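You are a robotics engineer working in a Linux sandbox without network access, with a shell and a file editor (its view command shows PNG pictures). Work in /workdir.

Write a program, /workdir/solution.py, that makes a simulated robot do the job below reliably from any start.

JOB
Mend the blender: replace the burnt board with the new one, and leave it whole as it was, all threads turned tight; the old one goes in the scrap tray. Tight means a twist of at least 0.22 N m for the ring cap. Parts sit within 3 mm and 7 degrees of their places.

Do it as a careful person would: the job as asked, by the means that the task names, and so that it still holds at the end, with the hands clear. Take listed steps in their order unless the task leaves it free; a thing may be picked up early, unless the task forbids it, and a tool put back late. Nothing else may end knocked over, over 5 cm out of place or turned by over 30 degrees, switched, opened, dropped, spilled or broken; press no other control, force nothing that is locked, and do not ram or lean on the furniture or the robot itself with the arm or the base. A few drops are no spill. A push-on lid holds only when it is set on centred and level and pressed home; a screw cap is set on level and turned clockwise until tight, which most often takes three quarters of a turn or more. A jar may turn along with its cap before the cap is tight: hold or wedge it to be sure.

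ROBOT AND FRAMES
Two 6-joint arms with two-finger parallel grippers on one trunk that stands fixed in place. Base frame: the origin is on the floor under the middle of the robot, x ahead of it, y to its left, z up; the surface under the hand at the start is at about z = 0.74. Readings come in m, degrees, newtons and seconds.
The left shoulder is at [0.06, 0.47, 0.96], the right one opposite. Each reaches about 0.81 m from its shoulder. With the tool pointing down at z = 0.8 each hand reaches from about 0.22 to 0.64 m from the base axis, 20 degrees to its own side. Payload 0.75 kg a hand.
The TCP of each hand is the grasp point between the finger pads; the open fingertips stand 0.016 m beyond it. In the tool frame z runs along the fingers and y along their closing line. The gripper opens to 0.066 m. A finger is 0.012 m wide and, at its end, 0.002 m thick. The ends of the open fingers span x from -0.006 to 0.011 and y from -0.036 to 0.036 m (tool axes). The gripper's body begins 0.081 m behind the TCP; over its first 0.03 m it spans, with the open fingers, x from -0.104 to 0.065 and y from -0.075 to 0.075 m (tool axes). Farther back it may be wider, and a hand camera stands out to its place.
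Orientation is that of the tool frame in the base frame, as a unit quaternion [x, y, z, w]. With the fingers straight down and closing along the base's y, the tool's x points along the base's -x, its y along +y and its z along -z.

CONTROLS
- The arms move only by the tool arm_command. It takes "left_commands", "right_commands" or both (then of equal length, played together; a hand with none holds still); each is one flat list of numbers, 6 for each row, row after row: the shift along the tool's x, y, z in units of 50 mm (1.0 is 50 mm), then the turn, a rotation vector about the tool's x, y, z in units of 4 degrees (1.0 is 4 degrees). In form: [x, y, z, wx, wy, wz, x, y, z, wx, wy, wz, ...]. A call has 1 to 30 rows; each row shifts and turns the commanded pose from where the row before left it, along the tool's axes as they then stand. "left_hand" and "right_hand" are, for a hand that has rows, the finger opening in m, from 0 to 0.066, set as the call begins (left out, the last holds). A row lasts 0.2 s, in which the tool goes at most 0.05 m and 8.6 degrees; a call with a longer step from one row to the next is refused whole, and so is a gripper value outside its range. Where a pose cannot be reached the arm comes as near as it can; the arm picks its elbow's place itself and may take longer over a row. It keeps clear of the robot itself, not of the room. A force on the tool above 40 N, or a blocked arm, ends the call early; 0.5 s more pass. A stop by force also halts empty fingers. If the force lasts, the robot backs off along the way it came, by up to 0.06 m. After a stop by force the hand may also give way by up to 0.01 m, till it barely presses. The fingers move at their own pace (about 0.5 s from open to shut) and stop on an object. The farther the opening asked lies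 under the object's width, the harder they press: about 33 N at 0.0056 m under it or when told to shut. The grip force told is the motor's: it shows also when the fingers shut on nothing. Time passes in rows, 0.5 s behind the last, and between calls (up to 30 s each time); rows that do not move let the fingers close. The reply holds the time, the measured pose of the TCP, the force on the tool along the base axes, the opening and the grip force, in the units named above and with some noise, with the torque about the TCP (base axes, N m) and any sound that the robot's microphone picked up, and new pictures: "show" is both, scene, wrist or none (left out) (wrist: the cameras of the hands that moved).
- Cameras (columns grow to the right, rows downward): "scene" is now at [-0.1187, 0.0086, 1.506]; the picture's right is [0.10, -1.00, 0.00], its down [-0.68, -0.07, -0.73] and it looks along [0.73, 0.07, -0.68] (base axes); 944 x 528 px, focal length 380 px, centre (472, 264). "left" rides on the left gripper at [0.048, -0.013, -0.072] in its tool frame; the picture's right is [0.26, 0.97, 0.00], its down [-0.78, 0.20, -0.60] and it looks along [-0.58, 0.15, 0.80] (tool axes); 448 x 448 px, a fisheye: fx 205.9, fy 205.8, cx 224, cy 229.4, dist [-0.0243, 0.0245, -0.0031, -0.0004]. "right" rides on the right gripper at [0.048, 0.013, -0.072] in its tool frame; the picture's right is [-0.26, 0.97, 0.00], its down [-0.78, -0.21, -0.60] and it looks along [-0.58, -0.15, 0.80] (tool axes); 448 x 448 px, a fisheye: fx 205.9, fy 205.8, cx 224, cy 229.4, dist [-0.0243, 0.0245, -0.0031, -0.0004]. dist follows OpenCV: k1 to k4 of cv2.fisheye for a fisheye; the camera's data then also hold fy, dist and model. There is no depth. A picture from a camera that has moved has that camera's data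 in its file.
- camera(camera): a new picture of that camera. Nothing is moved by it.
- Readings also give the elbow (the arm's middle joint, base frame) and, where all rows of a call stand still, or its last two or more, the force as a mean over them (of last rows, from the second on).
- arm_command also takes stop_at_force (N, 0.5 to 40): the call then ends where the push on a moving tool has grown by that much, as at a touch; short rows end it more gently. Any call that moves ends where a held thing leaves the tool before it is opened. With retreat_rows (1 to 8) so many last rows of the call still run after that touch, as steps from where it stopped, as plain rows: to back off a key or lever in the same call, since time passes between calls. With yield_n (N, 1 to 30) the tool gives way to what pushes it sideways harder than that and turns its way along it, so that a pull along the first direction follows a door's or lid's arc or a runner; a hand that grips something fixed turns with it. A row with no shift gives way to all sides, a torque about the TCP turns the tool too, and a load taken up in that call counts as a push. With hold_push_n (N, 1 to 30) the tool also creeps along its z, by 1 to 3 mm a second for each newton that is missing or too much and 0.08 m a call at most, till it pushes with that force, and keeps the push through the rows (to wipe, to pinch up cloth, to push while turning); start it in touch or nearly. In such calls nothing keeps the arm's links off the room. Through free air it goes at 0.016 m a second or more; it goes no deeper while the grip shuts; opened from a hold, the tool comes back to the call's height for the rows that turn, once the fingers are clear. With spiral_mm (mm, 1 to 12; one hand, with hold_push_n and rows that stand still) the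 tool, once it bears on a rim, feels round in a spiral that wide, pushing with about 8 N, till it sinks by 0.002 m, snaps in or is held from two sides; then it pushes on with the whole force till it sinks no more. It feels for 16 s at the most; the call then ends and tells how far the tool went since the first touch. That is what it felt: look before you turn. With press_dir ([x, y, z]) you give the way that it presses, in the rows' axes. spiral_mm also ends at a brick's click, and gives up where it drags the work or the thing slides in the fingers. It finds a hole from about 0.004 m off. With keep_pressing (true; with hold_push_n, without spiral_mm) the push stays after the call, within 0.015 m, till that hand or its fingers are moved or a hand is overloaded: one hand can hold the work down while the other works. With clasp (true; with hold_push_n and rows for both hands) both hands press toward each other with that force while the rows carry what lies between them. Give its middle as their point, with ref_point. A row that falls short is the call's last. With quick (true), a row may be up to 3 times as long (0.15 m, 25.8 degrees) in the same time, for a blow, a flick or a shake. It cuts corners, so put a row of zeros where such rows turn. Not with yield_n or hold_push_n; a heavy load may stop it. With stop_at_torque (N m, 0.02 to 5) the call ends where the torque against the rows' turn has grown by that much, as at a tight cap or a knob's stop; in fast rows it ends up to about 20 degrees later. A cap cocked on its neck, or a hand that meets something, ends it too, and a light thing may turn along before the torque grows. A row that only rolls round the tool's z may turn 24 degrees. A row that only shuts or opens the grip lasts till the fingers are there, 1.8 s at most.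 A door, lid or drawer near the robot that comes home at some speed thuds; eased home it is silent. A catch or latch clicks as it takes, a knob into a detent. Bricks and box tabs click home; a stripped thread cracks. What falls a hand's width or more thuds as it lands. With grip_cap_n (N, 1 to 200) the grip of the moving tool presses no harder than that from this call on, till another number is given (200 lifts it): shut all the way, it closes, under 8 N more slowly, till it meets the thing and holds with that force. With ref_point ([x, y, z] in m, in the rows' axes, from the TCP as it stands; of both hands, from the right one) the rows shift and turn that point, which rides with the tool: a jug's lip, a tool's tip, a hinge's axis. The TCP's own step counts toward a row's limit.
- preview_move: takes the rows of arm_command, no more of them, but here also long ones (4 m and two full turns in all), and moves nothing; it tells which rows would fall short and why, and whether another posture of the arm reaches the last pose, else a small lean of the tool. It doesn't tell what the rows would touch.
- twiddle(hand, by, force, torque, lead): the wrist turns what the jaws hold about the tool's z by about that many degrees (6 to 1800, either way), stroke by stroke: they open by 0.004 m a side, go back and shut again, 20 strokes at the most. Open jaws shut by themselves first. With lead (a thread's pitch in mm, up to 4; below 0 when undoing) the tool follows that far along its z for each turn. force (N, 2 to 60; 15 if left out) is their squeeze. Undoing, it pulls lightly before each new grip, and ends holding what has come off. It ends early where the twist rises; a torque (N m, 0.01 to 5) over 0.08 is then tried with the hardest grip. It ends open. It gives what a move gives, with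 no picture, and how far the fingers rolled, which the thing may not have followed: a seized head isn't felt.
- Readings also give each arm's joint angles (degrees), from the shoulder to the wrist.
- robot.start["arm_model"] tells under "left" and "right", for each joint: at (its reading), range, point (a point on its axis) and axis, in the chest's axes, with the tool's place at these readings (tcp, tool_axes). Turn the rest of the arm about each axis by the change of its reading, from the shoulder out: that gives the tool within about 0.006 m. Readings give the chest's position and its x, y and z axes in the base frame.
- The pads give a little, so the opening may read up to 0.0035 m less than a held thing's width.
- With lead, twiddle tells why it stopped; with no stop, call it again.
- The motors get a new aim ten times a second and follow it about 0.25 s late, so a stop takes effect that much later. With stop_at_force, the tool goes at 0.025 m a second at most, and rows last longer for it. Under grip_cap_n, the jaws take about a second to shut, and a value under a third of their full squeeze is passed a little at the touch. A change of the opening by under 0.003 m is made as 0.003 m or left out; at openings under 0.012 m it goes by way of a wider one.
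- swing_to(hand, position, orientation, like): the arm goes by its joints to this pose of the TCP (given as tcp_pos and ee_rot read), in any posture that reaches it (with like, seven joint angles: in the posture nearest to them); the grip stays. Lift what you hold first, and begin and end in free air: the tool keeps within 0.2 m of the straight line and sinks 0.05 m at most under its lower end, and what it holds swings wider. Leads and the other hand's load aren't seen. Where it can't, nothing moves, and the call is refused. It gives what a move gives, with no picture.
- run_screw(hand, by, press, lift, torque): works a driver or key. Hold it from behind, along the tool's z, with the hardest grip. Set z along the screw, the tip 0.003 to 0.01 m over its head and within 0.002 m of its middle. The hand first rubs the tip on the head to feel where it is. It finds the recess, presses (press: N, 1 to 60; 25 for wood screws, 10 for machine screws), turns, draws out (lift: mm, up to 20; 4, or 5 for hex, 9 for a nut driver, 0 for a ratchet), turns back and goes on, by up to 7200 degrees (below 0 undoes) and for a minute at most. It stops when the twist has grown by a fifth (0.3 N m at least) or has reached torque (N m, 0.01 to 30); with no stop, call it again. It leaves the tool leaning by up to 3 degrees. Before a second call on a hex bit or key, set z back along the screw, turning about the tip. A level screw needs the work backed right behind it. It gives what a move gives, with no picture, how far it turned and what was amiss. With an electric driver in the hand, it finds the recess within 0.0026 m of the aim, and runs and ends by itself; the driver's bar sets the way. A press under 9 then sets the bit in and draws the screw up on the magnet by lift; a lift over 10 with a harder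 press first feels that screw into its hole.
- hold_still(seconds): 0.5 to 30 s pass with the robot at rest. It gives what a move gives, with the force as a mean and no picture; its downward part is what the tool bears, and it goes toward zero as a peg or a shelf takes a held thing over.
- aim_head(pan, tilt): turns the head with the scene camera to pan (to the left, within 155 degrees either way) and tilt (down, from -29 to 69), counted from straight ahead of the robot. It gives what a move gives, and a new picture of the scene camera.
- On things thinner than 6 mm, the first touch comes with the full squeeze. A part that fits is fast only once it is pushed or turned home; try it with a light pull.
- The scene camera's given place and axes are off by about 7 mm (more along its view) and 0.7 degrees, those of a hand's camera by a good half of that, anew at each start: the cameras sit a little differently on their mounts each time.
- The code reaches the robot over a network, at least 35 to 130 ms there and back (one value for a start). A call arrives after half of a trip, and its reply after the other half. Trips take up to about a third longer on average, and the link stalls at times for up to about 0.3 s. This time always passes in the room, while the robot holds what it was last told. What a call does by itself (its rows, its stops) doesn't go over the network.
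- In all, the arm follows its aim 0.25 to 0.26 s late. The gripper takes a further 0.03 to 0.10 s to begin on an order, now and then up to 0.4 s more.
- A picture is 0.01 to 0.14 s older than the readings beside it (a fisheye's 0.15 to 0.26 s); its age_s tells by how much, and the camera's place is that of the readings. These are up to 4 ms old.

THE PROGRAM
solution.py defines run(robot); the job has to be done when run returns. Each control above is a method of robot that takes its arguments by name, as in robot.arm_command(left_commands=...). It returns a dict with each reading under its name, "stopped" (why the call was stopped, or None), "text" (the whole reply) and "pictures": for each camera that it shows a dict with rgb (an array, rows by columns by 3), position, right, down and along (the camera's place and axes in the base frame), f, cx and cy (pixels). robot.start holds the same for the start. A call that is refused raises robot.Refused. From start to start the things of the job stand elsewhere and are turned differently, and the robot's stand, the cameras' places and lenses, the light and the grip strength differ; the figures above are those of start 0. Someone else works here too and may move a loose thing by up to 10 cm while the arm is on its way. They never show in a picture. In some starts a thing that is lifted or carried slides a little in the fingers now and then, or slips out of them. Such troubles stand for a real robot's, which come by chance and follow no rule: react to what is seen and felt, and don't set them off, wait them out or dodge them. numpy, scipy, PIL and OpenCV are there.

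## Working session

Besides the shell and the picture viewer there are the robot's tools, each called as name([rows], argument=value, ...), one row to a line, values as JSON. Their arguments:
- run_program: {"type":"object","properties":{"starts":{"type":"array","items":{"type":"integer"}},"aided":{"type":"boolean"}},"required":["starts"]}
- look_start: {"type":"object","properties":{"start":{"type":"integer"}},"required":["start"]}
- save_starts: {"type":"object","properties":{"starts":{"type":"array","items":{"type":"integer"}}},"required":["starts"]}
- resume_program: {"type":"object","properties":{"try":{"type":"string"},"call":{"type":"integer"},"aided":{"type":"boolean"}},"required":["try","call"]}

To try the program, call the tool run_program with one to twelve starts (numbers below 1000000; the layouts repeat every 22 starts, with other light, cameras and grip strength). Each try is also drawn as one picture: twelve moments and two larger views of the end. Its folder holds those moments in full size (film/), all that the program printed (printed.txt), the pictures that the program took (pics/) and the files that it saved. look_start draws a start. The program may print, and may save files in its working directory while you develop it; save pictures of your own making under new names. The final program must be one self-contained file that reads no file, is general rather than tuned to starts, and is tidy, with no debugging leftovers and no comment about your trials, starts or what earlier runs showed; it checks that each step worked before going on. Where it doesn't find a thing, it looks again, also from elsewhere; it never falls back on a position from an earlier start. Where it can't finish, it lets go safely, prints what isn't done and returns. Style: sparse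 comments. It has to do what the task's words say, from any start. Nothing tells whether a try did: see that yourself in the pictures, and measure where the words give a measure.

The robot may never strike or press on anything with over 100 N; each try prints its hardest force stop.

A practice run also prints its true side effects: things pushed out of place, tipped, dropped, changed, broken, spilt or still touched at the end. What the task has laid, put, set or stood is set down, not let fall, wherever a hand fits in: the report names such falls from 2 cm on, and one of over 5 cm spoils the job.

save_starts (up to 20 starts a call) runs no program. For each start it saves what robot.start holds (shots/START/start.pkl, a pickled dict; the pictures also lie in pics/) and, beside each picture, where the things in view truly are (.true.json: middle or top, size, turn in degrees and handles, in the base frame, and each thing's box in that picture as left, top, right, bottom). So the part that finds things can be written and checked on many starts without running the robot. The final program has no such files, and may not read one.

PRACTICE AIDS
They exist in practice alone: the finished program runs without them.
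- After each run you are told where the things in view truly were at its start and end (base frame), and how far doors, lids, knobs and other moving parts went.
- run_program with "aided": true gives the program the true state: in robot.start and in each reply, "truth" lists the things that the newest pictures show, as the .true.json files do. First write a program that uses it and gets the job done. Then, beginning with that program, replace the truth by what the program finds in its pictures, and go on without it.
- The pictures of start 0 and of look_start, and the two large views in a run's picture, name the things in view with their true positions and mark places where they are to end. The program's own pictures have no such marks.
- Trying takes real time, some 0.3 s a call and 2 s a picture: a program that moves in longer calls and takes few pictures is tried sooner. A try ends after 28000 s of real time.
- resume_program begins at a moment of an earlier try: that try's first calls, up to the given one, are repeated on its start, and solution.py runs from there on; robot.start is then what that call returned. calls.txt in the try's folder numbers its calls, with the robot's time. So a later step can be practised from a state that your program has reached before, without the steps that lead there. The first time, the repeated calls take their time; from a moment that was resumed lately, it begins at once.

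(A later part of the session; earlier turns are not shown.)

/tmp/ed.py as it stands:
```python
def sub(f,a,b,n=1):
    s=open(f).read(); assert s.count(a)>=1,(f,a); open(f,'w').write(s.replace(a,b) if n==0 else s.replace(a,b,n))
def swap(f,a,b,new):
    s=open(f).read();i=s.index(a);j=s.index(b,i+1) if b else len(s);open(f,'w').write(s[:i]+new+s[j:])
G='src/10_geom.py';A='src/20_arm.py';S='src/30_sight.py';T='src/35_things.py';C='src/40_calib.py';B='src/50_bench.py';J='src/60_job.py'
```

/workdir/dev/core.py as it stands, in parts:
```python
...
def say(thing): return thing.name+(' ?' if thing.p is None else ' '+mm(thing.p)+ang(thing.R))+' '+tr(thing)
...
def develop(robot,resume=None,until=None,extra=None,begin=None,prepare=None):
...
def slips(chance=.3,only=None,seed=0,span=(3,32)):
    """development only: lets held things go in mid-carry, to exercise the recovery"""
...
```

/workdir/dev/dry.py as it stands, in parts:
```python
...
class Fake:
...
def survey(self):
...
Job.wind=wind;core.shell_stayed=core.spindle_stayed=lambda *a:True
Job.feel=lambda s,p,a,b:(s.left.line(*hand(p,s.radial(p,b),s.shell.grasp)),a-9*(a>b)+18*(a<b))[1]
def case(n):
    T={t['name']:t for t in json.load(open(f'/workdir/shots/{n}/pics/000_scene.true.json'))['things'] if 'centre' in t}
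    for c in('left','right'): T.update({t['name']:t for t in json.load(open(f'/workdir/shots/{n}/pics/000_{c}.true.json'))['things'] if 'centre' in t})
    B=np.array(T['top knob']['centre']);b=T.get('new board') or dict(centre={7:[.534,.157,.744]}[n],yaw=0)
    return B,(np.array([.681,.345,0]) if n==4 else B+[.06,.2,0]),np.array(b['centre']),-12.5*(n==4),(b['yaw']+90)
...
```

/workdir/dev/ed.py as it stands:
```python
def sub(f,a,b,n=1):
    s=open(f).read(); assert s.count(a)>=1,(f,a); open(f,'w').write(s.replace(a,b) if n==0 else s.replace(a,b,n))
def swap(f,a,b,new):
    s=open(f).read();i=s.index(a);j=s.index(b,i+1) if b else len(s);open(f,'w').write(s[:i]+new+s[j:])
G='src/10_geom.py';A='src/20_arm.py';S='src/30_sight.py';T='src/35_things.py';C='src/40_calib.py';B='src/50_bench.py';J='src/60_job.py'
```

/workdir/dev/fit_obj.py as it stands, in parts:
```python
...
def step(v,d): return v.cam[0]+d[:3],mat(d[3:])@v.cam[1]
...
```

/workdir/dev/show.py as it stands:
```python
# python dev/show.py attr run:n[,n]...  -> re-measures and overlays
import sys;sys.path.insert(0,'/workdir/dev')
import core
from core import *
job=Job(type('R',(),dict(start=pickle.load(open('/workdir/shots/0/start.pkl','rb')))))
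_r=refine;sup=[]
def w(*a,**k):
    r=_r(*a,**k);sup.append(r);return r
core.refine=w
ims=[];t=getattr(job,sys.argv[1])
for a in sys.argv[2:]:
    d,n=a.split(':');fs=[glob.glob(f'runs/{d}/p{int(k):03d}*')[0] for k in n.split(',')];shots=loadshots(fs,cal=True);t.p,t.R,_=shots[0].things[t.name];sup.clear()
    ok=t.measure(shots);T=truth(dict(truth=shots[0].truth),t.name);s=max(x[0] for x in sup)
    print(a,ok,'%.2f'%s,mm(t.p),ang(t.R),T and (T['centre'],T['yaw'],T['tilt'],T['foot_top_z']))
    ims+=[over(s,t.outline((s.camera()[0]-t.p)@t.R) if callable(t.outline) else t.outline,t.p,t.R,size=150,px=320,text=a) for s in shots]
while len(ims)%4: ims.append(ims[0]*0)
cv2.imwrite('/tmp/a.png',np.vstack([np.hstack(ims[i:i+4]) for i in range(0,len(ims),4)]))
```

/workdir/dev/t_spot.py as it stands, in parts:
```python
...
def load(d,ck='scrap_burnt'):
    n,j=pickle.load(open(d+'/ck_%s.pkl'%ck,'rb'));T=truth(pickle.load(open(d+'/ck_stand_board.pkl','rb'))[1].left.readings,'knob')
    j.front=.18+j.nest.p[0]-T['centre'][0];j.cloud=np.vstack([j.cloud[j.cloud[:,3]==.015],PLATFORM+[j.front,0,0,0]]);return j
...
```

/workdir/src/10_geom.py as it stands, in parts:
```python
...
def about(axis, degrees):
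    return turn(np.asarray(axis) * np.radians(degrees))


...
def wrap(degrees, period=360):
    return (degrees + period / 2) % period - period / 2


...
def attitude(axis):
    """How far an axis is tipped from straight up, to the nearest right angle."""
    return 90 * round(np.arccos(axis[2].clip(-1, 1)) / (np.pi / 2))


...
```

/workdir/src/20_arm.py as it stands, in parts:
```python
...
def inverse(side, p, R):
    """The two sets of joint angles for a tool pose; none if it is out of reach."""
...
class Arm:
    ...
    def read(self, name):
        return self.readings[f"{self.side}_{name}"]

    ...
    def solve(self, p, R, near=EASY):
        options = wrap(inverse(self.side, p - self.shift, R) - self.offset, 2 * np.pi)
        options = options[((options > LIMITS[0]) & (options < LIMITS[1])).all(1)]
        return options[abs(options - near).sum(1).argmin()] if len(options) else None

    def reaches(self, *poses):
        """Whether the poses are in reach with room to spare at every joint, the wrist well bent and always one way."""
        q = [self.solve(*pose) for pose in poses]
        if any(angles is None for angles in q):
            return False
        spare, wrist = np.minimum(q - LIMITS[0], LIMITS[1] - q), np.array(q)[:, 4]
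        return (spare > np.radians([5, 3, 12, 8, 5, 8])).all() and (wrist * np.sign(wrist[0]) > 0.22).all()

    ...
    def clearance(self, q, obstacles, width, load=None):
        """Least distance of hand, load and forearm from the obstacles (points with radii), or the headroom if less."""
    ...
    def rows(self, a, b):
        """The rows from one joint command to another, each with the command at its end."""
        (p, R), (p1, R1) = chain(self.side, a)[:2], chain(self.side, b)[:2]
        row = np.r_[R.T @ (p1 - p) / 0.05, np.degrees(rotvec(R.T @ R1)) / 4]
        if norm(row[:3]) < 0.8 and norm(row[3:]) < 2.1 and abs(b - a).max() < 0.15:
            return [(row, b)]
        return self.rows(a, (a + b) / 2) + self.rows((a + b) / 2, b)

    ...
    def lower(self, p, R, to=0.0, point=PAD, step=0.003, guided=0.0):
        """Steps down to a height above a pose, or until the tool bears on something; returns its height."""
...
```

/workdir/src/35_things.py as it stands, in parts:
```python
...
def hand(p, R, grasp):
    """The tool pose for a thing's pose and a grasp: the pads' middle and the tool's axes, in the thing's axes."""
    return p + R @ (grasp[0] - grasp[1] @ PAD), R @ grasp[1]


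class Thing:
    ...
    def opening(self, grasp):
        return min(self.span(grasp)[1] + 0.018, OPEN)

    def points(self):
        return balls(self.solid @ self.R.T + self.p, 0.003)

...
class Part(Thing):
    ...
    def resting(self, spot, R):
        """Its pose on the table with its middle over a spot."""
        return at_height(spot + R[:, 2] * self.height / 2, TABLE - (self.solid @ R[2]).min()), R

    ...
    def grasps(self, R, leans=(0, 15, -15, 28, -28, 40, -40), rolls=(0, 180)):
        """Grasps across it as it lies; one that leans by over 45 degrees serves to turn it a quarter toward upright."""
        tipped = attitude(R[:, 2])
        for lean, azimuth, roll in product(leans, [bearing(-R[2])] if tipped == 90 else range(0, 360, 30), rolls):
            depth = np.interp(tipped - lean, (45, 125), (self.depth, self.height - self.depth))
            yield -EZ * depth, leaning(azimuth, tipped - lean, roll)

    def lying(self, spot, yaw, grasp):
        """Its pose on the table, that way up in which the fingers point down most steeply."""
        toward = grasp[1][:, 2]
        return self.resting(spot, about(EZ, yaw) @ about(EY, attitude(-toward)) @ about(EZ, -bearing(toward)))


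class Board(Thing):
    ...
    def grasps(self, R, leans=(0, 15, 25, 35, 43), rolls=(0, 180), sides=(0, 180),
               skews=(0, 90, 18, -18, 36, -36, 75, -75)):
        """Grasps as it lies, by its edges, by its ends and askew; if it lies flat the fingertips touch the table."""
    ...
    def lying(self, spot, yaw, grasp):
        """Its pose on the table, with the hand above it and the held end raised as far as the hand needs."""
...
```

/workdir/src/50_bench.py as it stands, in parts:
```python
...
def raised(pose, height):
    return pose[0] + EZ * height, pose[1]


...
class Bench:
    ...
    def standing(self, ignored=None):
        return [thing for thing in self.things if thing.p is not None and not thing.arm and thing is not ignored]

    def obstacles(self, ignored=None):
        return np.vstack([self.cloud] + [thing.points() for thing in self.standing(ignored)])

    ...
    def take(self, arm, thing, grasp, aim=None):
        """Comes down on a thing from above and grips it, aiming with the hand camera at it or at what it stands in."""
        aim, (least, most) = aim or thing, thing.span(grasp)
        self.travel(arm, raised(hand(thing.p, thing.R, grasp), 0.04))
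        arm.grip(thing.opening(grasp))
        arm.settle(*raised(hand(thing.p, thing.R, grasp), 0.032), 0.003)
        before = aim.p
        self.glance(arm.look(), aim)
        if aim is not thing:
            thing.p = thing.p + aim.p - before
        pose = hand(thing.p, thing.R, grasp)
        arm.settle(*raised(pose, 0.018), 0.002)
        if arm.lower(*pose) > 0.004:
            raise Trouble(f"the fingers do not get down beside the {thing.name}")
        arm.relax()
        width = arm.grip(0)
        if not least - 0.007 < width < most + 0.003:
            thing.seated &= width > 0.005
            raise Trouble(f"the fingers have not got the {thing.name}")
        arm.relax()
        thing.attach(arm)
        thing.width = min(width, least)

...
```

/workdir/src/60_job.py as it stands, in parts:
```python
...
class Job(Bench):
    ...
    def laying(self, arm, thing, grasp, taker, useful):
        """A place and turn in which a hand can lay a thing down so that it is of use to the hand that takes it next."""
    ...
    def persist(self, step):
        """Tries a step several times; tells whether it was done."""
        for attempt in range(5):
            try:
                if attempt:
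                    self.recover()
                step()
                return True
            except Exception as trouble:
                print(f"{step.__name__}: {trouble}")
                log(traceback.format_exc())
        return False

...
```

```bash
cd /workdir; sed -i 's/^Job.feel=/Board.greenness=lambda *a:1;Job.feel=/' dev/dry.py; cat > dev/zone.py <<'E'
"""which lying things near the blender can be grasped: python dev/zone.py attrs layouts..."""
import os;os.environ['OMP_NUM_THREADS']=os.environ['OPENBLAS_NUM_THREADS']='1'
from dry import *
from multiprocessing import Pool
def one(a):
    n,attr=a;c=case(n);robot=Fake(pickle.load(open('/workdir/shots/0/start.pkl','rb')));robot.turned=0;job=JOB[0]=Job(robot);job.case=c
    job.foot=c[0][0]+.2;job.survey();t=getattr(job,attr);job.board.p=None;rng=np.random.default_rng(1);rows=[];bad=tot=0
    pts=np.vstack([o.points()[:,:2] for o in job.standing(t) if o.p[2]<.8])
    for dx in np.arange(.12,-.121,-.02):
        row=''
        for dy in np.arange(.12,-.121,-.02):
            spot=job.nest.p+[dx,dy,0];R=about(EZ,rng.uniform(0,360))
            t.p,t.R=t.resting(spot,R) if isinstance(t,Part) else t.lying(spot,rng.uniform(0,360),(0,DOWN))
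            if KDTree(pts).query(t.points()[:,:2])[0].min()<.006: row+='#';continue
            ok=any(next(job.grasps(arm,t,t.p,t.R),None) for arm in job.arms);row+='.' if ok else 'x';tot+=1;bad+=not ok
        rows.append(row)
    return ['%d %s %d/%d'%(n,attr,bad,tot)]+rows
if __name__=='__main__':
    with Pool(2) as P: rs=P.map(one,[(int(n),a) for a in sys.argv[1].split(',') for n in sys.argv[2:]],1)
    for l in zip(*rs): print(' '.join(x.ljust(16) for x in l))
E
cd dev; time python zone.py knob,ring,board 0 1 3
```

```text
0 knob 8/134     1 knob 19/134    3 knob 36/134    0 ring 6/110     1 ring 19/110    3 ring 29/110    0 board 5/114    1 board 15/114   3 board 29/114  
.............    .......xxxxxx    .......xxxxxx    .............    ......xxxxxxx    ......xxxxxxx    .............    ........xxxxx    .......xxxxxx   
......xx.....    ......xxxxx..    ......xxxxxxx    ......xx.....    .....xxxxxx..    .....xxxxxxxx    ......xx.....    ......xxxxx..    .....xxxxxxxx   
........x....    .......xxx...    .....xxxxxxxx    .....xxxx....    .....xxxxx...    ....xxxxxxxxx    ......x.x....    ......xxxx...    .....xxxxxxxx   
.....xxxxx...    .....xxxxx...    ....xxxxxxxxx    ...#######...    ...#######x..    ...#######xxx    ...######x...    ...######x...    ...######xxxx   
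...#######...    ...#######...    ...#######xx.    ..#########..    ..#########..    ..#########x.    ..#########..    ..#########..    ..#########x.   
...#######...    ...#######...    ...#######xx.    ..#########..    ..#########..    ..#########x.    ..#########..    ..#########..    ..#########x.   
...#######...    ...#######...    ...#######x..    ..#########..    ..#########..    ..#########..    ...#######...    ...#######...    ...#######x..   
...#######...    ...#######...    ...#######x..    ..#########..    ..#########..    ..#########..    ..#########..    ..#########..    ..#########..   
...#######...    ...#######...    ...#######...    ..#########..    ..#########..    ..#########..    ..#########..    ..#########..    ..#########..   
.............    .............    .............    ...#######...    ...#######...    ...#######...    ...##.####...    ...##.####...    ...##.####...   
.............    .............    .............    .............    .............    .............    .............    .............    .............   
.............    .............    .............    .............    .............    .............    .............    .............    .............   
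.............    .............    .............    .............    .............    .............    .............    .............    .............   
real	0m22.838s
user	0m41.521s
sys	0m0.133s
```

```bash
cd /workdir; python - <<'E'
import glob,re
rows=[]
for f in sorted(glob.glob('runs/*/log.txt')):
    if int(f[5:8])<74: continue
    L=open(f).read().splitlines()
    for i,l in enumerate(L):
        if l.strip().startswith('take burnt') and 'z [' in l:
            seg=L[i:i+60];j=next((k for k,x in enumerate(seg) if x.strip().startswith('take ->')),None)
            g=[x for x in seg[:j] if 'grip -> r (0,)' in x]
            if j is None or not g: continue
            low=[x for x in seg[:j] if 'lower ->' in x][-1].split()[-1];F=[x for x in seg[:j] if 'line ->' in x][-1].split(' F ')[1].split(']')[0].split(',')[-1]
            after=' '.join(L[i+j:i+j+14]);after=after.split('check_hold ->')[0]
            out='LEFT' if 'left the tool' in after or 'left the fingers' in after else 'drop' if 'DROP' in after else ''
            rows.append((f[5:-8],low,F,g[0].split()[-2],g[0].split()[-1],out))
print(len(rows))
import collections
print(collections.Counter(r[3][:6] for r in rows).most_common())
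print(sorted(float(r[1][1:-1]) for r in rows)[::6])
for r in rows:
    if r[-1] or not .0275<float(r[3])<.03: print(r)
E
grep -n "left the tool" -B14 -A3 runs/083_start223/log.txt | grep -v refine | cut -c1-170 | head -24
```

```text
79
[('0.0288', 28), ('0.0289', 22), ('0.0248', 9), ('0.0290', 5), ('0.0249', 3), ('0.0250', 3), ('0.0287', 3), ('0.0247', 2), ('0.0286', 2), ('0.0251', 1), ('0.0269', 1)]
[-1.2, -0.1, 0.3, 0.4, 0.5, 0.6, 0.8, 0.8, 0.9, 0.9, 1.0, 1.2, 1.5, 3.3]
('074_start11', '(0.5)', ' 8.5', '0.0249', '32.9N', '')
('074_start4', '(0.9)', ' 6.3', '0.0249', '27.2N', '')
('074_start44', '(0.9)', ' 3.2', '0.0248', '32.9N', '')
('074_start51', '(0.8)', ' 3.2', '0.0250', '25.4N', '')
('074_start53', '(0.7)', ' 9.6', '0.0248', '29.9N', '')
('075_start111', '(3.3)', ' 13.2', '0.0250', '30.0N', '')
('075_start119', '(0.4)', ' 5.1', '0.0251', '30.3N', '')
('075_start122', '(1.9)', ' 9.7', '0.0247', '32.6N', '')
('075_start128', '(0.8)', ' 4.0', '0.0248', '33.3N', '')
('077_start134', '(0.6)', ' 2.1', '0.0248', '33.0N', '')
('077_start135', '(0.8)', ' 3.2', '0.0247', '32.7N', '')
('080_start155', '(1.4)', ' 8.7', '0.0248', '33.5N', '')
('080_start157', '(0.4)', ' 3.2', '0.0248', '33.1N', '')
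('081_start180', '(0.2)', ' 3.7', '0.0269', '33.2N', '')
('081_start188', '(0.9)', ' 6.7', '0.0248', '32.9N', '')
('081_start192', '(0.8)', ' 7.1', '0.0289', '33.2N', 'LEFT')
('081_start192', '(0.9)', ' 1.8', '0.0250', '32.3N', '')
('083_start222', '(0.8)', ' 3.6', '0.0248', '26.0N', '')
('083_start223', '(1.3)', ' 5.3', '0.0286', '31.7N', 'LEFT')
('083_start223', '(1.5)', ' 3.9', '0.0286', '32.1N', 'LEFT')
('083_start223', '(1.6)', ' 6.2', '0.0249', '31.8N', '')
('083_start229', '(1.3)', ' 13.0', '0.0289', '32.6N', 'drop')
('083_start240', '(0.8)', ' 2.9', '0.0248', '32.7N', 'drop')
793-  lower (426.7 52.7 756.9)
794-    line -> r (426.8 52.8 772.8) err (0.2 1.1 1.9) F [4.9, 4.7, 1.6] Tz 0.05
795-    line -> r (426.7 52.7 769.8) err (-1.7 -1.9 -3.2) F [5.2, 6.5, 0.6] Tz 0.05
796-    line -> r (426.7 52.7 763.6) err (0.2 0.2 2.6) F [-9.3, -9.8, 3.2] Tz 0.08
797-    line -> r (426.7 52.7 760.6) err (2.5 0.7 3.9) F [-6.1, -4.9, 2.6] Tz -0.03
798-    line -> r (426.7 52.7 757.6) err (0.4 -0.7 0.7) F [-12.2, -13.8, 3.4] Tz -0.07
799-    line -> r (426.7 52.7 756.9) err (0.9 0.1 1.3) F [-9.6, -12.3, 4.3] Tz 0.02
800-    line -> r (426.8 52.8 756.9) err (0.9 -0.0 1.2) F [5.6, 4.3, 4.4] Tz -0.04
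801-    line -> r (426.8 52.8 756.9) err (0.9 -0.1 1.2) F [5.9, 6.2, 5.1] Tz 0.02
802-    line -> r (426.8 52.8 756.9) err (0.9 -0.0 1.2) F [11.9, 9.8, 5.7] Tz 0.05
803-    line -> r (426.8 52.7 756.9) err (0.6 -0.5 1.3) F [-2.0, -2.4, 5.3] Tz 0.01
804-  lower -> (1.3)
805-  grip -> r (0,) 0.0286 31.7N
806-take -> None burnt board (429.1 38.6 739.6)[yaw -80.6 z [ -0.1  -0.  -89.9]] TRUE [0.43, 0.033, 0.745] yaw 10.0 tilt 90 z [0.74, 0.75]
807:!! stopped stopped in row 10 (right hand): the held thing left the tool; the commanded pose is now the measured one
808-Traceback (most recent call last):
809-  File "/workdir/src/60_job.py", line 573, in persist
810-    step()
--
820-  File "/workdir/src/50_bench.py", line 238, in lift
821-    arm.line(*arm.clearing, step)
822-    ~~~~~~~~^^^^^^^^^^^^^^^^^^^^^
823-  File "/workdir/dev/core.py", line 33, in wrapper
824-    try: r=g(self,*a,**k)
```

```bash
cd /workdir; python - <<'E'
import sys;sys.path.insert(0,'dev')
from ed import *
sub(B,'''        if arm.lower(*pose) > 0.004:
''','''        flat = isinstance(thing, Board) and attitude(thing.R[:, 2]) == 180
        if arm.lower(*pose, -0.002 if flat else 0) > 0.004:
''')
sub(J,'for attempt in range(5):','for attempt in range(7):')
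E
cat > solution.py <<'E'
import sys; sys.path.insert(0,'/workdir/dev')
from core import *
def run(robot): develop(robot,prepare=slips(only=dict(stand_board=.2,remove_burnt=.4,scrap_burnt=.2,fit_board=.4,remove_knob=.3,fit_knob=.2,remove_ring=.4,remove_shell=.4,fit_shell=.3,fit_ring=.3)))
E
cat > dev/end.py <<'E'
# compact end-state table is printed by the tool; this lists troubles per run
import sys,glob
for d in sorted(glob.glob(f'/workdir/runs/{sys.argv[1]}_*')): print(d.split('_')[-1],open(d+'/printed.txt').read().replace('\n',' | ')[:400])
E
```

```text
(no output)
```

run_program(starts=[242,243,244,245,247,248,251,254,255,258,259,262], aided=true)

```text
start 242: the program ran to its end; ended at 2394 s after 1058 calls; force stops 0; side effects: none; picture: runs/084_start242/film.png
truly, at the start (base frame, m): new board middle [0.519, -0.025, 0.744], turned 36.0 degrees; handle shell middle [0.42, 0.07, 0.903], turned -90.0 degrees; ring cap middle [0.42, 0.07, 0.947], turned -90.0 degrees; top knob middle [0.42, 0.07, 0.96], turned -90.0 degrees; scrap tray top [0.46, -0.23, 0.744], turned -90.0 degrees; blender body middle [0.42, 0.07, 0.854], turned -90.0 degrees; scrap tray middle [0.46, -0.23, 0.757], turned -90.0 degrees
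truly, at the end (base frame, m): new board middle [0.516, 0.049, 0.766], turned 82.0 degrees; handle shell middle [0.42, 0.07, 0.903], turned -90.0 degrees; ring cap middle [0.42, 0.07, 0.947], turned -90.0 degrees; top knob middle [0.42, 0.07, 0.96], turned -90.0 degrees; scrap tray top [0.46, -0.23, 0.744], turned -90.0 degrees; scrap tray middle [0.46, -0.23, 0.757], turned -90.0 degrees; blender body middle [0.42, 0.07, 0.854], turned -90.0 degrees; leaflet middle [0.697, -0.111, 0.873], turned -87.0 degrees; board block middle [0.48, 0.27, 0.748], turned -90.0 degrees
stand_board: neither hand can get at the new board
stand_board: the fingers have not got the new board
stand_board: the new board is not to be found
stand_board: the new board is not to be found
stand_board: the new board is not to be found
stand_board: the new board is not to be found
stand_board: the new board is not to be found
FAILED in stand_board Trouble('given up')

start 243: the program ran to its end; ended at 3473 s after 1833 calls; force stops 0; side effects: none; picture: runs/084_start243/film.png
truly, at the start (base frame, m): new board middle [0.456, -0.015, 0.744], turned -156.0 degrees; handle shell middle [0.47, 0.12, 0.903], turned -90.0 degrees; ring cap middle [0.47, 0.12, 0.947], turned -90.0 degrees; top knob middle [0.47, 0.12, 0.96], turned -90.0 degrees; scrap tray top [0.51, -0.18, 0.744], turned -90.0 degrees; blender body middle [0.47, 0.12, 0.854], turned -90.0 degrees; scrap tray middle [0.51, -0.18, 0.757], turned -90.0 degrees; board block middle [0.53, 0.32, 0.748], turned -90.0 degrees
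truly, at the end (base frame, m): handle shell middle [0.47, 0.12, 0.903], turned -94.0 degrees; ring cap middle [0.47, 0.12, 0.947], turned 79.0 degrees; top knob middle [0.47, 0.12, 0.96], turned -90.0 degrees; burnt board middle [0.519, -0.174, 0.749], turned 121.0 degrees; scrap tray top [0.51, -0.18, 0.744], turned -90.0 degrees; board block middle [0.528, 0.322, 0.748], turned -92.0 degrees
stand_board: the new board is not where it was
  [drop] remove_ring (526.2 311.6 897.1) rel (58.8 192.2 131.6) w 0.000
remove_ring: left arm: dropped
  [drop] remove_shell (468.2 118.1 1009.2) rel (0.8 -1.3 243.7) w 0.000
remove_shell: left arm: dropped
fit_ring: the ring cap does not get tight
DONE 3473.2 1833 133

start 244: the program ran to its end; ended at 2183 s after 1106 calls; force stops 0; side effects: none; picture: runs/084_start244/film.png
truly, at the start (base frame, m): new board middle [0.625, 0.343, 0.744], turned 22.0 degrees; handle shell middle [0.47, 0.17, 0.903], turned -90.0 degrees; ring cap middle [0.47, 0.17, 0.947], turned -90.0 degrees; top knob middle [0.47, 0.17, 0.96], turned -90.0 degrees; scrap tray top [0.51, -0.13, 0.744], turned -90.0 degrees; blender body middle [0.47, 0.17, 0.854], turned -90.0 degrees; scrap tray middle [0.51, -0.13, 0.757], turned -90.0 degrees
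truly, at the end (base frame, m): handle shell middle [0.47, 0.169, 0.903], turned -88.0 degrees; ring cap middle [0.47, 0.17, 0.947], turned 49.0 degrees; top knob middle [0.47, 0.17, 0.96], turned -90.0 degrees; burnt board middle [0.516, -0.132, 0.749], turned 174.0 degrees; scrap tray top [0.514, -0.13, 0.744], turned -90.0 degrees; board block middle [0.526, 0.37, 0.748], turned -91.0 degrees
  [drop] fit_board (532.6 370.5 820.9) rel (57.5 198.7 55.4) w 0.000
fit_board: left arm: dropped
DONE 2182.7 1106 110

start 245: the program ran to its end; ended at 2137 s after 1101 calls; force stops 0; side effects: none; picture: runs/084_start245/film.png
truly, at the start (base frame, m): new board middle [0.637, 0.375, 0.744], turned 8.0 degrees; handle shell middle [0.52, 0.17, 0.903], turned -90.0 degrees; ring cap middle [0.52, 0.17, 0.947], turned -90.0 degrees; top knob middle [0.52, 0.17, 0.96], turned -90.0 degrees; scrap tray top [0.56, -0.13, 0.744], turned -90.0 degrees; blender body middle [0.52, 0.17, 0.854], turned -90.0 degrees; board block middle [0.58, 0.37, 0.748], turned -90.0 degrees; scrap tray middle [0.56, -0.13, 0.757], turned -90.0 degrees
truly, at the end (base frame, m): handle shell middle [0.52, 0.17, 0.903], turned -95.0 degrees; ring cap middle [0.52, 0.17, 0.947], turned 73.0 degrees; top knob middle [0.52, 0.17, 0.96], turned -90.0 degrees; burnt board middle [0.562, -0.128, 0.749], turned -115.0 degrees; scrap tray top [0.56, -0.13, 0.744], turned -90.0 degrees; board block middle [0.578, 0.37, 0.748], turned -91.0 degrees
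  [drop] remove_ring (614.5 544.2 773.3) rel (92.9 368.9 7.8) w 0.000
remove_ring: left arm: dropped
  [drop] remove_shell (522.0 168.6 1049.2) rel (0.4 -6.7 283.7) w 0.000
remove_shell: left arm: dropped
  [drop] fit_board (584.3 369.9 816.2) rel (62.7 194.6 50.7) w 0.000
fit_board: left arm: dropped
DONE 2136.9 1101 110

start 247: the program ran to its end; ended at 2558 s after 1352 calls; force stops 0; side effects: none; picture: runs/084_start247/film.png
truly, at the start (base frame, m): new board middle [0.654, 0.311, 0.744], turned 85.0 degrees; handle shell middle [0.47, 0.12, 0.903], turned -90.0 degrees; ring cap middle [0.47, 0.12, 0.947], turned -90.0 degrees; top knob middle [0.47, 0.12, 0.96], turned -90.0 degrees; scrap tray top [0.51, -0.18, 0.744], turned -90.0 degrees; blender body middle [0.47, 0.12, 0.854], turned -90.0 degrees; board block middle [0.53, 0.32, 0.748], turned -90.0 degrees; scrap tray middle [0.51, -0.18, 0.757], turned -90.0 degrees
truly, at the end (base frame, m): handle shell middle [0.47, 0.12, 0.903], turned -90.0 degrees; ring cap middle [0.47, 0.12, 0.947], turned 65.0 degrees; top knob middle [0.47, 0.12, 0.96], turned -177.0 degrees; burnt board middle [0.513, -0.18, 0.748], turned -57.0 degrees; scrap tray top [0.51, -0.18, 0.744], turned -90.0 degrees; board block middle [0.529, 0.32, 0.748], turned -91.0 degrees
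  [drop] remove_knob (483.5 519.1 774.6) rel (4.8 399.3 9.1) w 0.000
remove_knob: left arm: dropped
  [drop] remove_shell (470.2 127.0 1004.0) rel (-8.5 7.2 238.5) w 0.000
remove_shell: left arm: dropped
  [drop] remove_burnt (422.2 124.0 1025.3) rel (-56.5 4.2 259.8) w 0.000
remove_burnt: left arm: dropped
  [drop] scrap_burnt (381.1 77.3 851.0) rel (-97.6 -42.5 85.5) w 0.000
scrap_burnt: left arm: dropped
  [drop] fit_shell (545.3 448.1 932.4) rel (66.6 328.3 166.9) w 0.000
fit_shell: left arm: dropped
  [drop] fit_knob (481.7 519.8 767.1) rel (3.0 400.0 1.6) w 0.035
fit_knob: left arm: dropped
DONE 2557.5 1352 131

start 248: the program ran to its end; ended at 2236 s after 1146 calls; force stops 0; side effects: none; picture: runs/084_start248/film.png
truly, at the start (base frame, m): new board middle [0.481, 0.225, 0.744], turned 4.0 degrees; handle shell middle [0.42, 0.12, 0.903], turned -90.0 degrees; ring cap middle [0.42, 0.12, 0.947], turned -90.0 degrees; top knob middle [0.42, 0.12, 0.96], turned -90.0 degrees; scrap tray top [0.46, -0.18, 0.744], turned -90.0 degrees; blender body middle [0.42, 0.12, 0.854], turned -90.0 degrees; board block middle [0.48, 0.32, 0.748], turned -90.0 degrees; scrap tray middle [0.46, -0.18, 0.757], turned -90.0 degrees
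truly, at the end (base frame, m): handle shell middle [0.42, 0.12, 0.903], turned -90.0 degrees; ring cap middle [0.42, 0.12, 0.947], turned 53.0 degrees; top knob middle [0.42, 0.12, 0.96], turned -90.0 degrees; burnt board middle [0.461, -0.179, 0.748], turned -53.0 degrees; scrap tray top [0.46, -0.18, 0.744], turned -90.0 degrees; board block middle [0.48, 0.32, 0.748], turned -91.0 degrees
  [drop] remove_ring (407.4 429.9 812.0) rel (-12.3 311.2 46.5) w 0.000
remove_ring: left arm: dropped
  [drop] remove_burnt (361.7 113.6 962.1) rel (-58.0 -5.1 196.6) w 0.000
remove_burnt: left arm: dropped
  [drop] fit_board (485.1 319.6 839.2) rel (65.4 200.9 73.7) w 0.000
fit_board: left arm: dropped
  [drop] fit_ring (487.9 247.6 941.4) rel (68.2 128.9 175.9) w 0.000
fit_ring: left arm: dropped
DONE 2236.4 1146 116

start 251: the program ran to its end; ended at 2017 s after 868 calls; force stops 0; side effects: none; picture: runs/084_start251/film.png
truly, at the start (base frame, m): new board middle [0.51, 0.174, 0.744], turned -121.0 degrees; handle shell middle [0.47, 0.07, 0.903], turned -90.0 degrees; ring cap middle [0.47, 0.07, 0.947], turned -90.0 degrees; top knob middle [0.47, 0.07, 0.96], turned -90.0 degrees; scrap tray top [0.51, -0.23, 0.744], turned -90.0 degrees; blender body middle [0.47, 0.07, 0.854], turned -90.0 degrees; scrap tray middle [0.51, -0.23, 0.757], turned -90.0 degrees
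truly, at the end (base frame, m): new board middle [0.6, 0.312, 0.745], turned 112.0 degrees; handle shell middle [0.467, 0.344, 0.777], turned -74.0 degrees; ring cap middle [0.529, 0.551, 0.746], turned 136.0 degrees; top knob middle [0.496, 0.46, 0.746], turned -47.0 degrees; burnt board middle [0.514, -0.228, 0.749], turned 118.0 degrees; scrap tray top [0.51, -0.23, 0.744], turned -90.0 degrees; board block middle [0.531, 0.27, 0.748], turned -91.0 degrees; blender body middle [0.47, 0.07, 0.854], turned -87.0 degrees
  [drop] remove_shell (481.9 131.6 1046.7) rel (16.1 61.9 281.2) w 0.000
remove_shell: left arm: dropped
  [drop] fit_board (533.3 268.8 861.6) rel (67.5 199.1 96.1) w 0.000
fit_board: left arm: dropped
fit_board: neither hand can get at the new board
fit_board: neither hand can get at the new board
fit_board: neither hand can get at the new board
fit_board: neither hand can get at the new board
fit_board: neither hand can get at the new board
fit_board: neither hand can get at the new board
FAILED in fit_board Trouble('given up')

start 254: the program ran to its end; ended at 2012 s after 1048 calls; force stops 0; side effects: none; picture: runs/084_start254/film.png
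truly, at the start (base frame, m): new board middle [0.395, 0.411, 0.744], turned 113.0 degrees; handle shell middle [0.42, 0.22, 0.903], turned -90.0 degrees; ring cap middle [0.42, 0.22, 0.947], turned -90.0 degrees; top knob middle [0.42, 0.22, 0.96], turned -90.0 degrees; scrap tray top [0.46, -0.08, 0.744], turned -90.0 degrees; blender body middle [0.42, 0.22, 0.854], turned -90.0 degrees
truly, at the end (base frame, m): handle shell middle [0.42, 0.22, 0.903], turned -89.0 degrees; ring cap middle [0.42, 0.22, 0.947], turned 47.0 degrees; top knob middle [0.42, 0.22, 0.96], turned -92.0 degrees; burnt board middle [0.476, -0.045, 0.749], turned 155.0 degrees; scrap tray top [0.46, -0.08, 0.744], turned -90.0 degrees; board block middle [0.478, 0.42, 0.748], turned -91.0 degrees; blender body middle [0.42, 0.22, 0.854], turned -90.0 degrees
  [drop] remove_ring (401.2 706.6 772.6) rel (-16.0 491.9 7.1) w 0.000
remove_ring: left arm: dropped
  [drop] remove_shell (422.3 219.0 1042.6) rel (5.1 4.3 277.1) w 0.000
remove_shell: left arm: dropped
  [drop] scrap_burnt (460.5 -90.6 816.6) rel (43.3 -305.3 51.1) w 0.000
scrap_burnt: right arm: dropped
DONE 2012.0 1048 103

start 255: the program ran to its end; ended at 2222 s after 1157 calls; force stops 0; side effects: none; picture: runs/084_start255/film.png
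truly, at the start (base frame, m): new board middle [0.515, 0.181, 0.744], turned -76.0 degrees; handle shell middle [0.42, 0.12, 0.903], turned -90.0 degrees; ring cap middle [0.42, 0.12, 0.947], turned -90.0 degrees; top knob middle [0.42, 0.12, 0.96], turned -90.0 degrees; scrap tray top [0.46, -0.18, 0.744], turned -90.0 degrees; blender body middle [0.42, 0.12, 0.854], turned -90.0 degrees; board block middle [0.48, 0.32, 0.748], turned -90.0 degrees; scrap tray middle [0.46, -0.18, 0.757], turned -90.0 degrees
truly, at the end (base frame, m): handle shell middle [0.42, 0.12, 0.903], turned -88.0 degrees; ring cap middle [0.42, 0.12, 0.947], turned 68.0 degrees; top knob middle [0.42, 0.12, 0.96], turned -90.0 degrees; burnt board middle [0.461, -0.179, 0.749], turned 125.0 degrees; scrap tray top [0.461, -0.18, 0.744], turned -90.0 degrees; board block middle [0.48, 0.319, 0.748], turned -92.0 degrees
  [drop] remove_ring (391.5 461.0 852.7) rel (-25.7 342.1 87.2) w 0.000
remove_ring: left arm: dropped
  [drop] remove_shell (417.7 119.5 1078.3) rel (0.5 0.6 312.8) w 0.000
remove_shell: left arm: dropped
  [drop] remove_burnt (328.6 105.1 901.7) rel (-88.6 -13.8 136.2) w 0.000
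remove_burnt: left arm: dropped
  [drop] fit_board (485.2 318.7 822.5) rel (68.0 199.8 57.0) w 0.000
fit_board: left arm: dropped
  [drop] fit_ring (395.6 461.6 793.3) rel (-21.6 342.7 27.8) w 0.000
fit_ring: left arm: dropped
DONE 2222.1 1157 113

start 258: the program ran to its end; ended at 2347 s after 1165 calls; force stops 0; side effects: none; picture: runs/084_start258/film.png
truly, at the start (base frame, m): new board middle [0.612, 0.379, 0.744], turned -126.0 degrees; handle shell middle [0.42, 0.17, 0.903], turned -90.0 degrees; ring cap middle [0.42, 0.17, 0.947], turned -90.0 degrees; top knob middle [0.42, 0.17, 0.96], turned -90.0 degrees; scrap tray top [0.46, -0.13, 0.744], turned -90.0 degrees; blender body middle [0.42, 0.17, 0.854], turned -90.0 degrees; board block middle [0.48, 0.37, 0.748], turned -90.0 degrees; scrap tray middle [0.46, -0.13, 0.757], turned -90.0 degrees; leaflet middle [0.654, -0.005, 0.873], turned -88.0 degrees
truly, at the end (base frame, m): handle shell middle [0.42, 0.17, 0.903], turned -91.0 degrees; ring cap middle [0.42, 0.17, 0.947], turned 6.0 degrees; top knob middle [0.42, 0.17, 0.96], turned -92.0 degrees; burnt board middle [0.463, -0.128, 0.748], turned -34.0 degrees; scrap tray top [0.46, -0.13, 0.744], turned -90.0 degrees; board block middle [0.482, 0.37, 0.748], turned -92.0 degrees
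  [drop] remove_ring (480.0 549.4 858.0) rel (64.8 385.5 92.5) w 0.000
remove_ring: left arm: dropped
  [drop] remove_burnt (364.3 157.9 958.5) rel (-50.9 -6.0 193.0) w 0.000
remove_burnt: left arm: dropped
  [drop] fit_board (480.3 357.2 874.0) rel (65.1 193.3 108.5) w 0.000
fit_board: left arm: dropped
  [drop] fit_knob (423.9 166.3 1001.6) rel (8.7 2.4 236.1) w 0.000
fit_knob: left arm: dropped
DONE 2346.5 1165 116

start 259: the program ran to its end; ended at 1884 s after 955 calls; force stops 0; side effects: none; picture: runs/084_start259/film.png
truly, at the start (base frame, m): new board middle [0.364, -0.015, 0.744], turned 169.0 degrees; handle shell middle [0.37, 0.12, 0.903], turned -90.0 degrees; ring cap middle [0.37, 0.12, 0.947], turned -90.0 degrees; top knob middle [0.37, 0.12, 0.96], turned -90.0 degrees; scrap tray top [0.41, -0.18, 0.744], turned -90.0 degrees; blender body middle [0.37, 0.12, 0.854], turned -90.0 degrees; scrap tray middle [0.41, -0.18, 0.757], turned -90.0 degrees; board block middle [0.43, 0.32, 0.748], turned -90.0 degrees
truly, at the end (base frame, m): new board middle [0.359, 0.12, 0.899], turned -88.0 degrees; handle shell middle [0.269, 0.218, 0.767], turned -138.0 degrees; ring cap middle [0.425, 0.6, 0.746], turned 152.0 degrees; burnt board middle [0.412, -0.18, 0.749], turned -94.0 degrees; scrap tray top [0.41, -0.181, 0.744], turned -90.0 degrees; blender body middle [0.37, 0.12, 0.854], turned -88.0 degrees; board block middle [0.429, 0.32, 0.748], turned -93.0 degrees
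  [drop] remove_ring (429.4 595.8 809.6) rel (37.6 466.2 44.1) w 0.000
remove_ring: left arm: dropped
  [drop] remove_burnt (271.0 103.6 876.0) rel (-120.8 -26.0 110.5) w 0.000
remove_burnt: left arm: dropped
  [drop] fit_board (431.1 325.4 833.6) rel (39.3 195.8 68.1) w 0.000
fit_board: left arm: dropped
fit_board: the fingers have not got the new board
  [drop] fit_shell (355.3 147.2 1084.3) rel (-36.5 17.6 318.8) w 0.000
fit_shell: left arm: dropped
fit_shell: neither hand can get at the shell
fit_shell: neither hand can get at the shell
fit_shell: neither hand can get at the shell
fit_shell: neither hand can get at the shell
fit_shell: neither hand can get at the shell
fit_shell: neither hand can get at the shell
FAILED in fit_shell Trouble('given up')

start 262: the program ran to its end; ended at 3391 s after 1582 calls; force stops 0; side effects: none; picture: runs/084_start262/film.png
truly, at the start (base frame, m): new board middle [0.279, 0.111, 0.744], turned 96.0 degrees; handle shell middle [0.37, 0.02, 0.903], turned -90.0 degrees; ring cap middle [0.37, 0.02, 0.947], turned -90.0 degrees; top knob middle [0.37, 0.02, 0.96], turned -90.0 degrees; scrap tray top [0.41, -0.28, 0.744], turned -90.0 degrees; blender body middle [0.37, 0.02, 0.854], turned -90.0 degrees; scrap tray middle [0.41, -0.28, 0.757], turned -90.0 degrees; leaflet middle [0.593, -0.269, 0.873], turned -88.0 degrees; board block middle [0.43, 0.22, 0.748], turned -90.0 degrees
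truly, at the end (base frame, m): new board middle [0.435, 0.22, 0.771], turned 88.0 degrees; handle shell middle [0.456, 0.4, 0.777], turned -43.0 degrees; ring cap middle [0.491, 0.304, 0.746], turned 131.0 degrees; top knob middle [0.366, 0.431, 0.746], turned -42.0 degrees; burnt board middle [0.359, 0.02, 0.899], turned -89.0 degrees; scrap tray top [0.41, -0.28, 0.744], turned -90.0 degrees; scrap tray middle [0.41, -0.28, 0.757], turned -90.0 degrees; leaflet middle [0.593, -0.269, 0.873], turned -88.0 degrees; blender body middle [0.37, 0.02, 0.854], turned -89.0 degrees
  [drop] remove_ring (495.0 302.8 842.9) rel (121.1 285.8 77.4) w 0.000
remove_ring: left arm: dropped
  [drop] remove_burnt (358.3 23.2 945.0) rel (-15.6 6.2 179.5) w 0.000
remove_burnt: left arm: dropped
scrap_burnt: the burnt board is not to be found
scrap_burnt: the burnt board is not to be found
scrap_burnt: the burnt board is not to be found
scrap_burnt: the burnt board is not to be found
scrap_burnt: the burnt board is not to be found
scrap_burnt: the burnt board is not to be found
scrap_burnt: the burnt board is not to be found
FAILED in scrap_burnt Trouble('given up')
```

```bash
cd /workdir; cat > dev/lf.sh <<'E'
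#!/bin/bash
# filtered log
grep -v "refine\|travel\|search\|File\|\^\|self\.\|raise\|step()\|Traceback\|~~\|try: r=g\|^ *line ->\|^$\|grip -> . (0.066\|find ->\|^ *glance [a-z]\|^ *inspect [a-z]\|return " runs/$1/log.txt | sed 's/TRUE/T/; s/ None / /' | cut -c1-175
E
chmod +x dev/lf.sh; dev/lf.sh 084_start242 | awk '/CHECKPOINT stand_board/{f=1} f' | head -48
```

```text
== CHECKPOINT stand_board call 111 t 248.5 real 127 cpu 22
find board block
    pic 24
    pic 25
  inspect -> True board block (483.5 267.3 757.4)[yaw -0.4 z [ 0. -0. 90.]] T [0.48, 0.27, 0.748] yaw -90.0 tilt 0 z [0.74, 0.757]
find new board
    pic 26
    pic 27
  inspect -> True new board (520.9 -27.4 747.3)[yaw 125.6 z [-3.8 -2.7 85.4]] T [0.519, -0.025, 0.744] yaw 36.0 tilt 86 z [0.737, 0.751]
find new board
    pic 28
    pic 29
  inspect -> False new board (520.9 -27.4 747.3)[yaw 125.6 z [-3.8 -2.7 85.4]] T [0.519, 0.063, 0.744] yaw 65.0 tilt 86 z [0.737, 0.751]
    pic 30
    pic 31
  inspect -> True new board (520.2 61.8 747.3)[yaw 153.9 z [-3.2 -2.5 85.9]] T [0.519, 0.063, 0.744] yaw 65.0 tilt 86 z [0.737, 0.751]
core.Trouble: neither hand can get at the new board
find board block
    pic 32
    pic 33
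  inspect -> True board block (483.3 267.5 758.5)[yaw -0.4 z [ 0.1 -0.  89.9]] T [0.48, 0.27, 0.748] yaw -90.0 tilt 0 z [0.74, 0.757]
find new board
    pic 34
    pic 35
  inspect -> True new board (520.9 59.4 747.5)[yaw 154.3 z [-2.7  2.9 86.1]] T [0.519, 0.063, 0.744] yaw 65.0 tilt 86 z [0.737, 0.751]
take new board (520.9 59.4 747.5)[yaw 154.3 z [-2.7  2.9 86.1]] T [0.519, 0.063, 0.744] yaw 65.0 tilt 86 z [0.737, 0.751]
  pic 36
  glance -> new board (520.8 60.0 747.8)[yaw 154.3 z [-2.6  2.8 86.1]] T [0.519, 0.063, 0.744] yaw 65.0 tilt 86 z [0.737, 0.751]
  lower (522.1 68.7 759.1)
  lower -> (-1.1)
  grip -> l (0,) 0.0086 27.9N
core.Trouble: the fingers have not got the new board
grip -> l (0.0246,) 0.0246 0.1N
find board block
    pic 37
    pic 38
  inspect -> True board block (483.4 267.3 757.1)[yaw -0.5 z [ 0.1 -0.1 89.9]] T [0.48, 0.27, 0.748] yaw -90.0 tilt 0 z [0.74, 0.757]
find new board
    pic 39
    pic 40
  inspect -> False new board (520.8 60.0 747.8)[yaw 154.3 z [-2.6  2.8 86.1]] T [0.516, 0.049, 0.766] yaw 82.0 tilt 180 z [0.74, 0.792]
    pic 41
    pic 42
  inspect -> False new board (482.0 72.0 745.0)[yaw -180.0 z [ 0.  0. 90.]] T [0.516, 0.049, 0.766] yaw 82.0 tilt 180 z [0.74, 0.792]
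    pic 43
    pic 44
  inspect -> False new board (466.0 4.0 745.0)[yaw 132.0 z [ 0.  0. 90.]] T [0.516, 0.049, 0.766] yaw 82.0 tilt 180 z [0.74, 0.792]
  pic 45
```

```bash
cd /workdir; dev/lf.sh 084_start251 | awk '/DROP/{n++} n>=2' | grep "inspect\|Trouble" | sed -n 2,10p; echo; dev/lf.sh 084_start259 | awk '/DROP/{n++} n>=4' | grep "inspect\|Trouble" | sed -n 2,6p; python - <<'E'
import cv2,numpy as np,glob
ims=[]
for r in('251','259'):
    f=sorted(glob.glob(f'runs/084_start{r}/film/*.png'));print(len(f),f[-3:])
    ims.append(cv2.imread(f'runs/084_start{r}/film.png')[620:980,:640])
cv2.imwrite('/tmp/a.png',np.hstack(ims))
E
```

```text
  inspect -> True board block (526.1 269.8 758.4)[yaw -1.2 z [ 0.5 -0.2 89.5]] T [0.531, 0.27, 0.748] yaw -91.0 tilt 0 z [0.74, 0.757]
  inspect -> False new board (523.7 270.7 745.0)[yaw 178.3 z [-85.9   0.8   4. ]] T [0.6, 0.312, 0.745] yaw 112.0 tilt 90 z [0.74, 0.75]
  inspect -> True new board (595.1 312.5 741.0)[yaw 22.1 z [ -0.   0. -90.]] T [0.6, 0.312, 0.745] yaw 112.0 tilt 90 z [0.74, 0.75]
core.Trouble: neither hand can get at the new board
  inspect -> True board block (526.1 270.0 758.3)[yaw -1.2 z [ 0.6 -0.2 89.4]] T [0.531, 0.27, 0.748] yaw -91.0 tilt 0 z [0.74, 0.757]
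  inspect -> True new board (595.2 312.5 740.9)[yaw 22.0 z [  0.   0. -90.]] T [0.6, 0.312, 0.745] yaw 112.0 tilt 90 z [0.74, 0.75]
core.Trouble: neither hand can get at the new board
  inspect -> True board block (526.1 269.7 758.4)[yaw -1.1 z [ 0.7 -0.2 89.3]] T [0.531, 0.27, 0.748] yaw -91.0 tilt 0 z [0.74, 0.757]
  inspect -> True new board (595.0 312.4 740.9)[yaw 21.9 z [  0.   0. -90.]] T [0.6, 0.312, 0.745] yaw 112.0 tilt 90 z [0.74, 0.75]

  inspect -> False shell (373.8 149.6 815.0)[yaw -45.6 z [ 1.4 -0.3 88.6]] T [0.269, 0.218, 0.767] yaw -138.0 tilt 92 z [0.727, 0.807]
  inspect -> True shell (315.0 198.7 766.4)[yaw -44.5 z [-89.2   0.   -0.8]] T [0.269, 0.218, 0.767] yaw -138.0 tilt 92 z [0.727, 0.807]
core.Trouble: neither hand can get at the shell
  inspect -> False shell (315.0 198.7 766.4)[yaw -44.5 z [-89.2   0.   -0.8]] T [0.269, 0.218, 0.767] yaw -138.0 tilt 92 z [0.727, 0.807]
  inspect -> True shell (314.7 198.8 766.4)[yaw -44.3 z [-88.8   0.   -1.2]] T [0.269, 0.218, 0.767] yaw -138.0 tilt 92 z [0.727, 0.807]
12 ['runs/084_start251/film/09_1330s.png', 'runs/084_start251/film/10_1641s.png', 'runs/084_start251/film/11_2017s.png']
12 ['runs/084_start259/film/09_1376s.png', 'runs/084_start259/film/10_1611s.png', 'runs/084_start259/film/11_1884s.png']
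```

View /tmp/a.png

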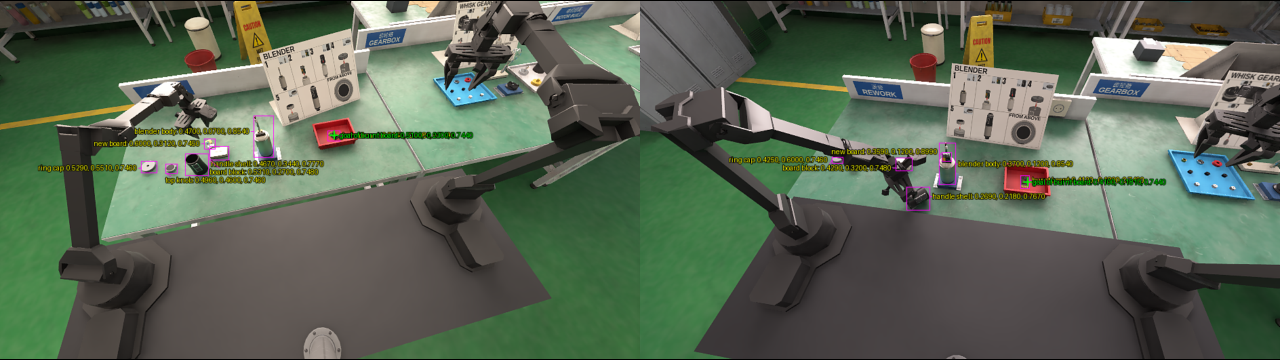

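```bash
cd /workdir; cat > dev/state.py <<'E'
import sys;sys.path.insert(0,'/workdir/dev')
import core
from core import *
def state(run,step,pic=-1):
    """job at a checkpoint, with things as in a later picture"""
    job=pickle.load(open(f'/workdir/runs/{run}/ck_{step}.pkl','rb'))[1]
    d=pickle.load(open(sorted(glob.glob(f'/workdir/runs/{run}/p[0-9]*.pkl'))[pic],'rb'))
    for t in job.things: t.p,t.R,_=d['things'][t.name];t.arm=None
    JOB[0]=job;return job
E
cat > /tmp/t5.py <<'E'
from state import *
j=state('084_start251','fit_board');t=j.board;print(say(t),say(j.shell))
def why(j,arm,t,gs):
    out=[]
    for g in gs:
        pose=hand(t.p,t.R,g);ps=[pose,raised(pose,.045)]
        out.append(('R' if not arm.reaches(*ps) else '%d'%(1e3*min(arm.clearance(arm.solve(*q),j.obstacles(t),t.opening(g)) for q in ps))))
    return out
gs=list(j.grasps(j.left,t,t.p,t.R));print(len(gs),' '.join(x for x in why(j,j.left,t,t.grasps(t.R)) if x!='R'))
print([j.laying(j.left,t,g,j.left,j.standing_plan) is not None for g in gs[:8]])
j=state('084_start259','fit_shell');t=j.shell;print(say(t))
gs=list(j.grasps(j.left,t,t.p,t.R));print(len(gs),why(j,j.left,t,t.grasps(t.R)),why(j,j.right,t,t.grasps(t.R)))
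for g in t.grasps(t.R):
    q=wrap(inverse('left',*hand(t.p,t.R,g)),2*np.pi);print(np.degrees(q).round()[:1])
E
PYTHONPATH=dev python /tmp/t5.py
```

```text
Traceback (most recent call last):
  File "/tmp/t5.py", line 1, in <module>
    from state import *
  File "/workdir/dev/state.py", line 2, in <module>
    import core
  File "/workdir/dev/core.py", line 2, in <module>
    for f in sorted(glob.glob('/workdir/src/*.py')): exec(compile(open(f).read(),f,'exec'))
                                                     ~~~~^^^^^^^^^^^^^^^^^^^^^^^^^^^^^^^^^^
  File "/workdir/src/10_geom.py", line 9, in <module>
    import cv2
ModuleNotFoundError: No module named 'cv2'
```

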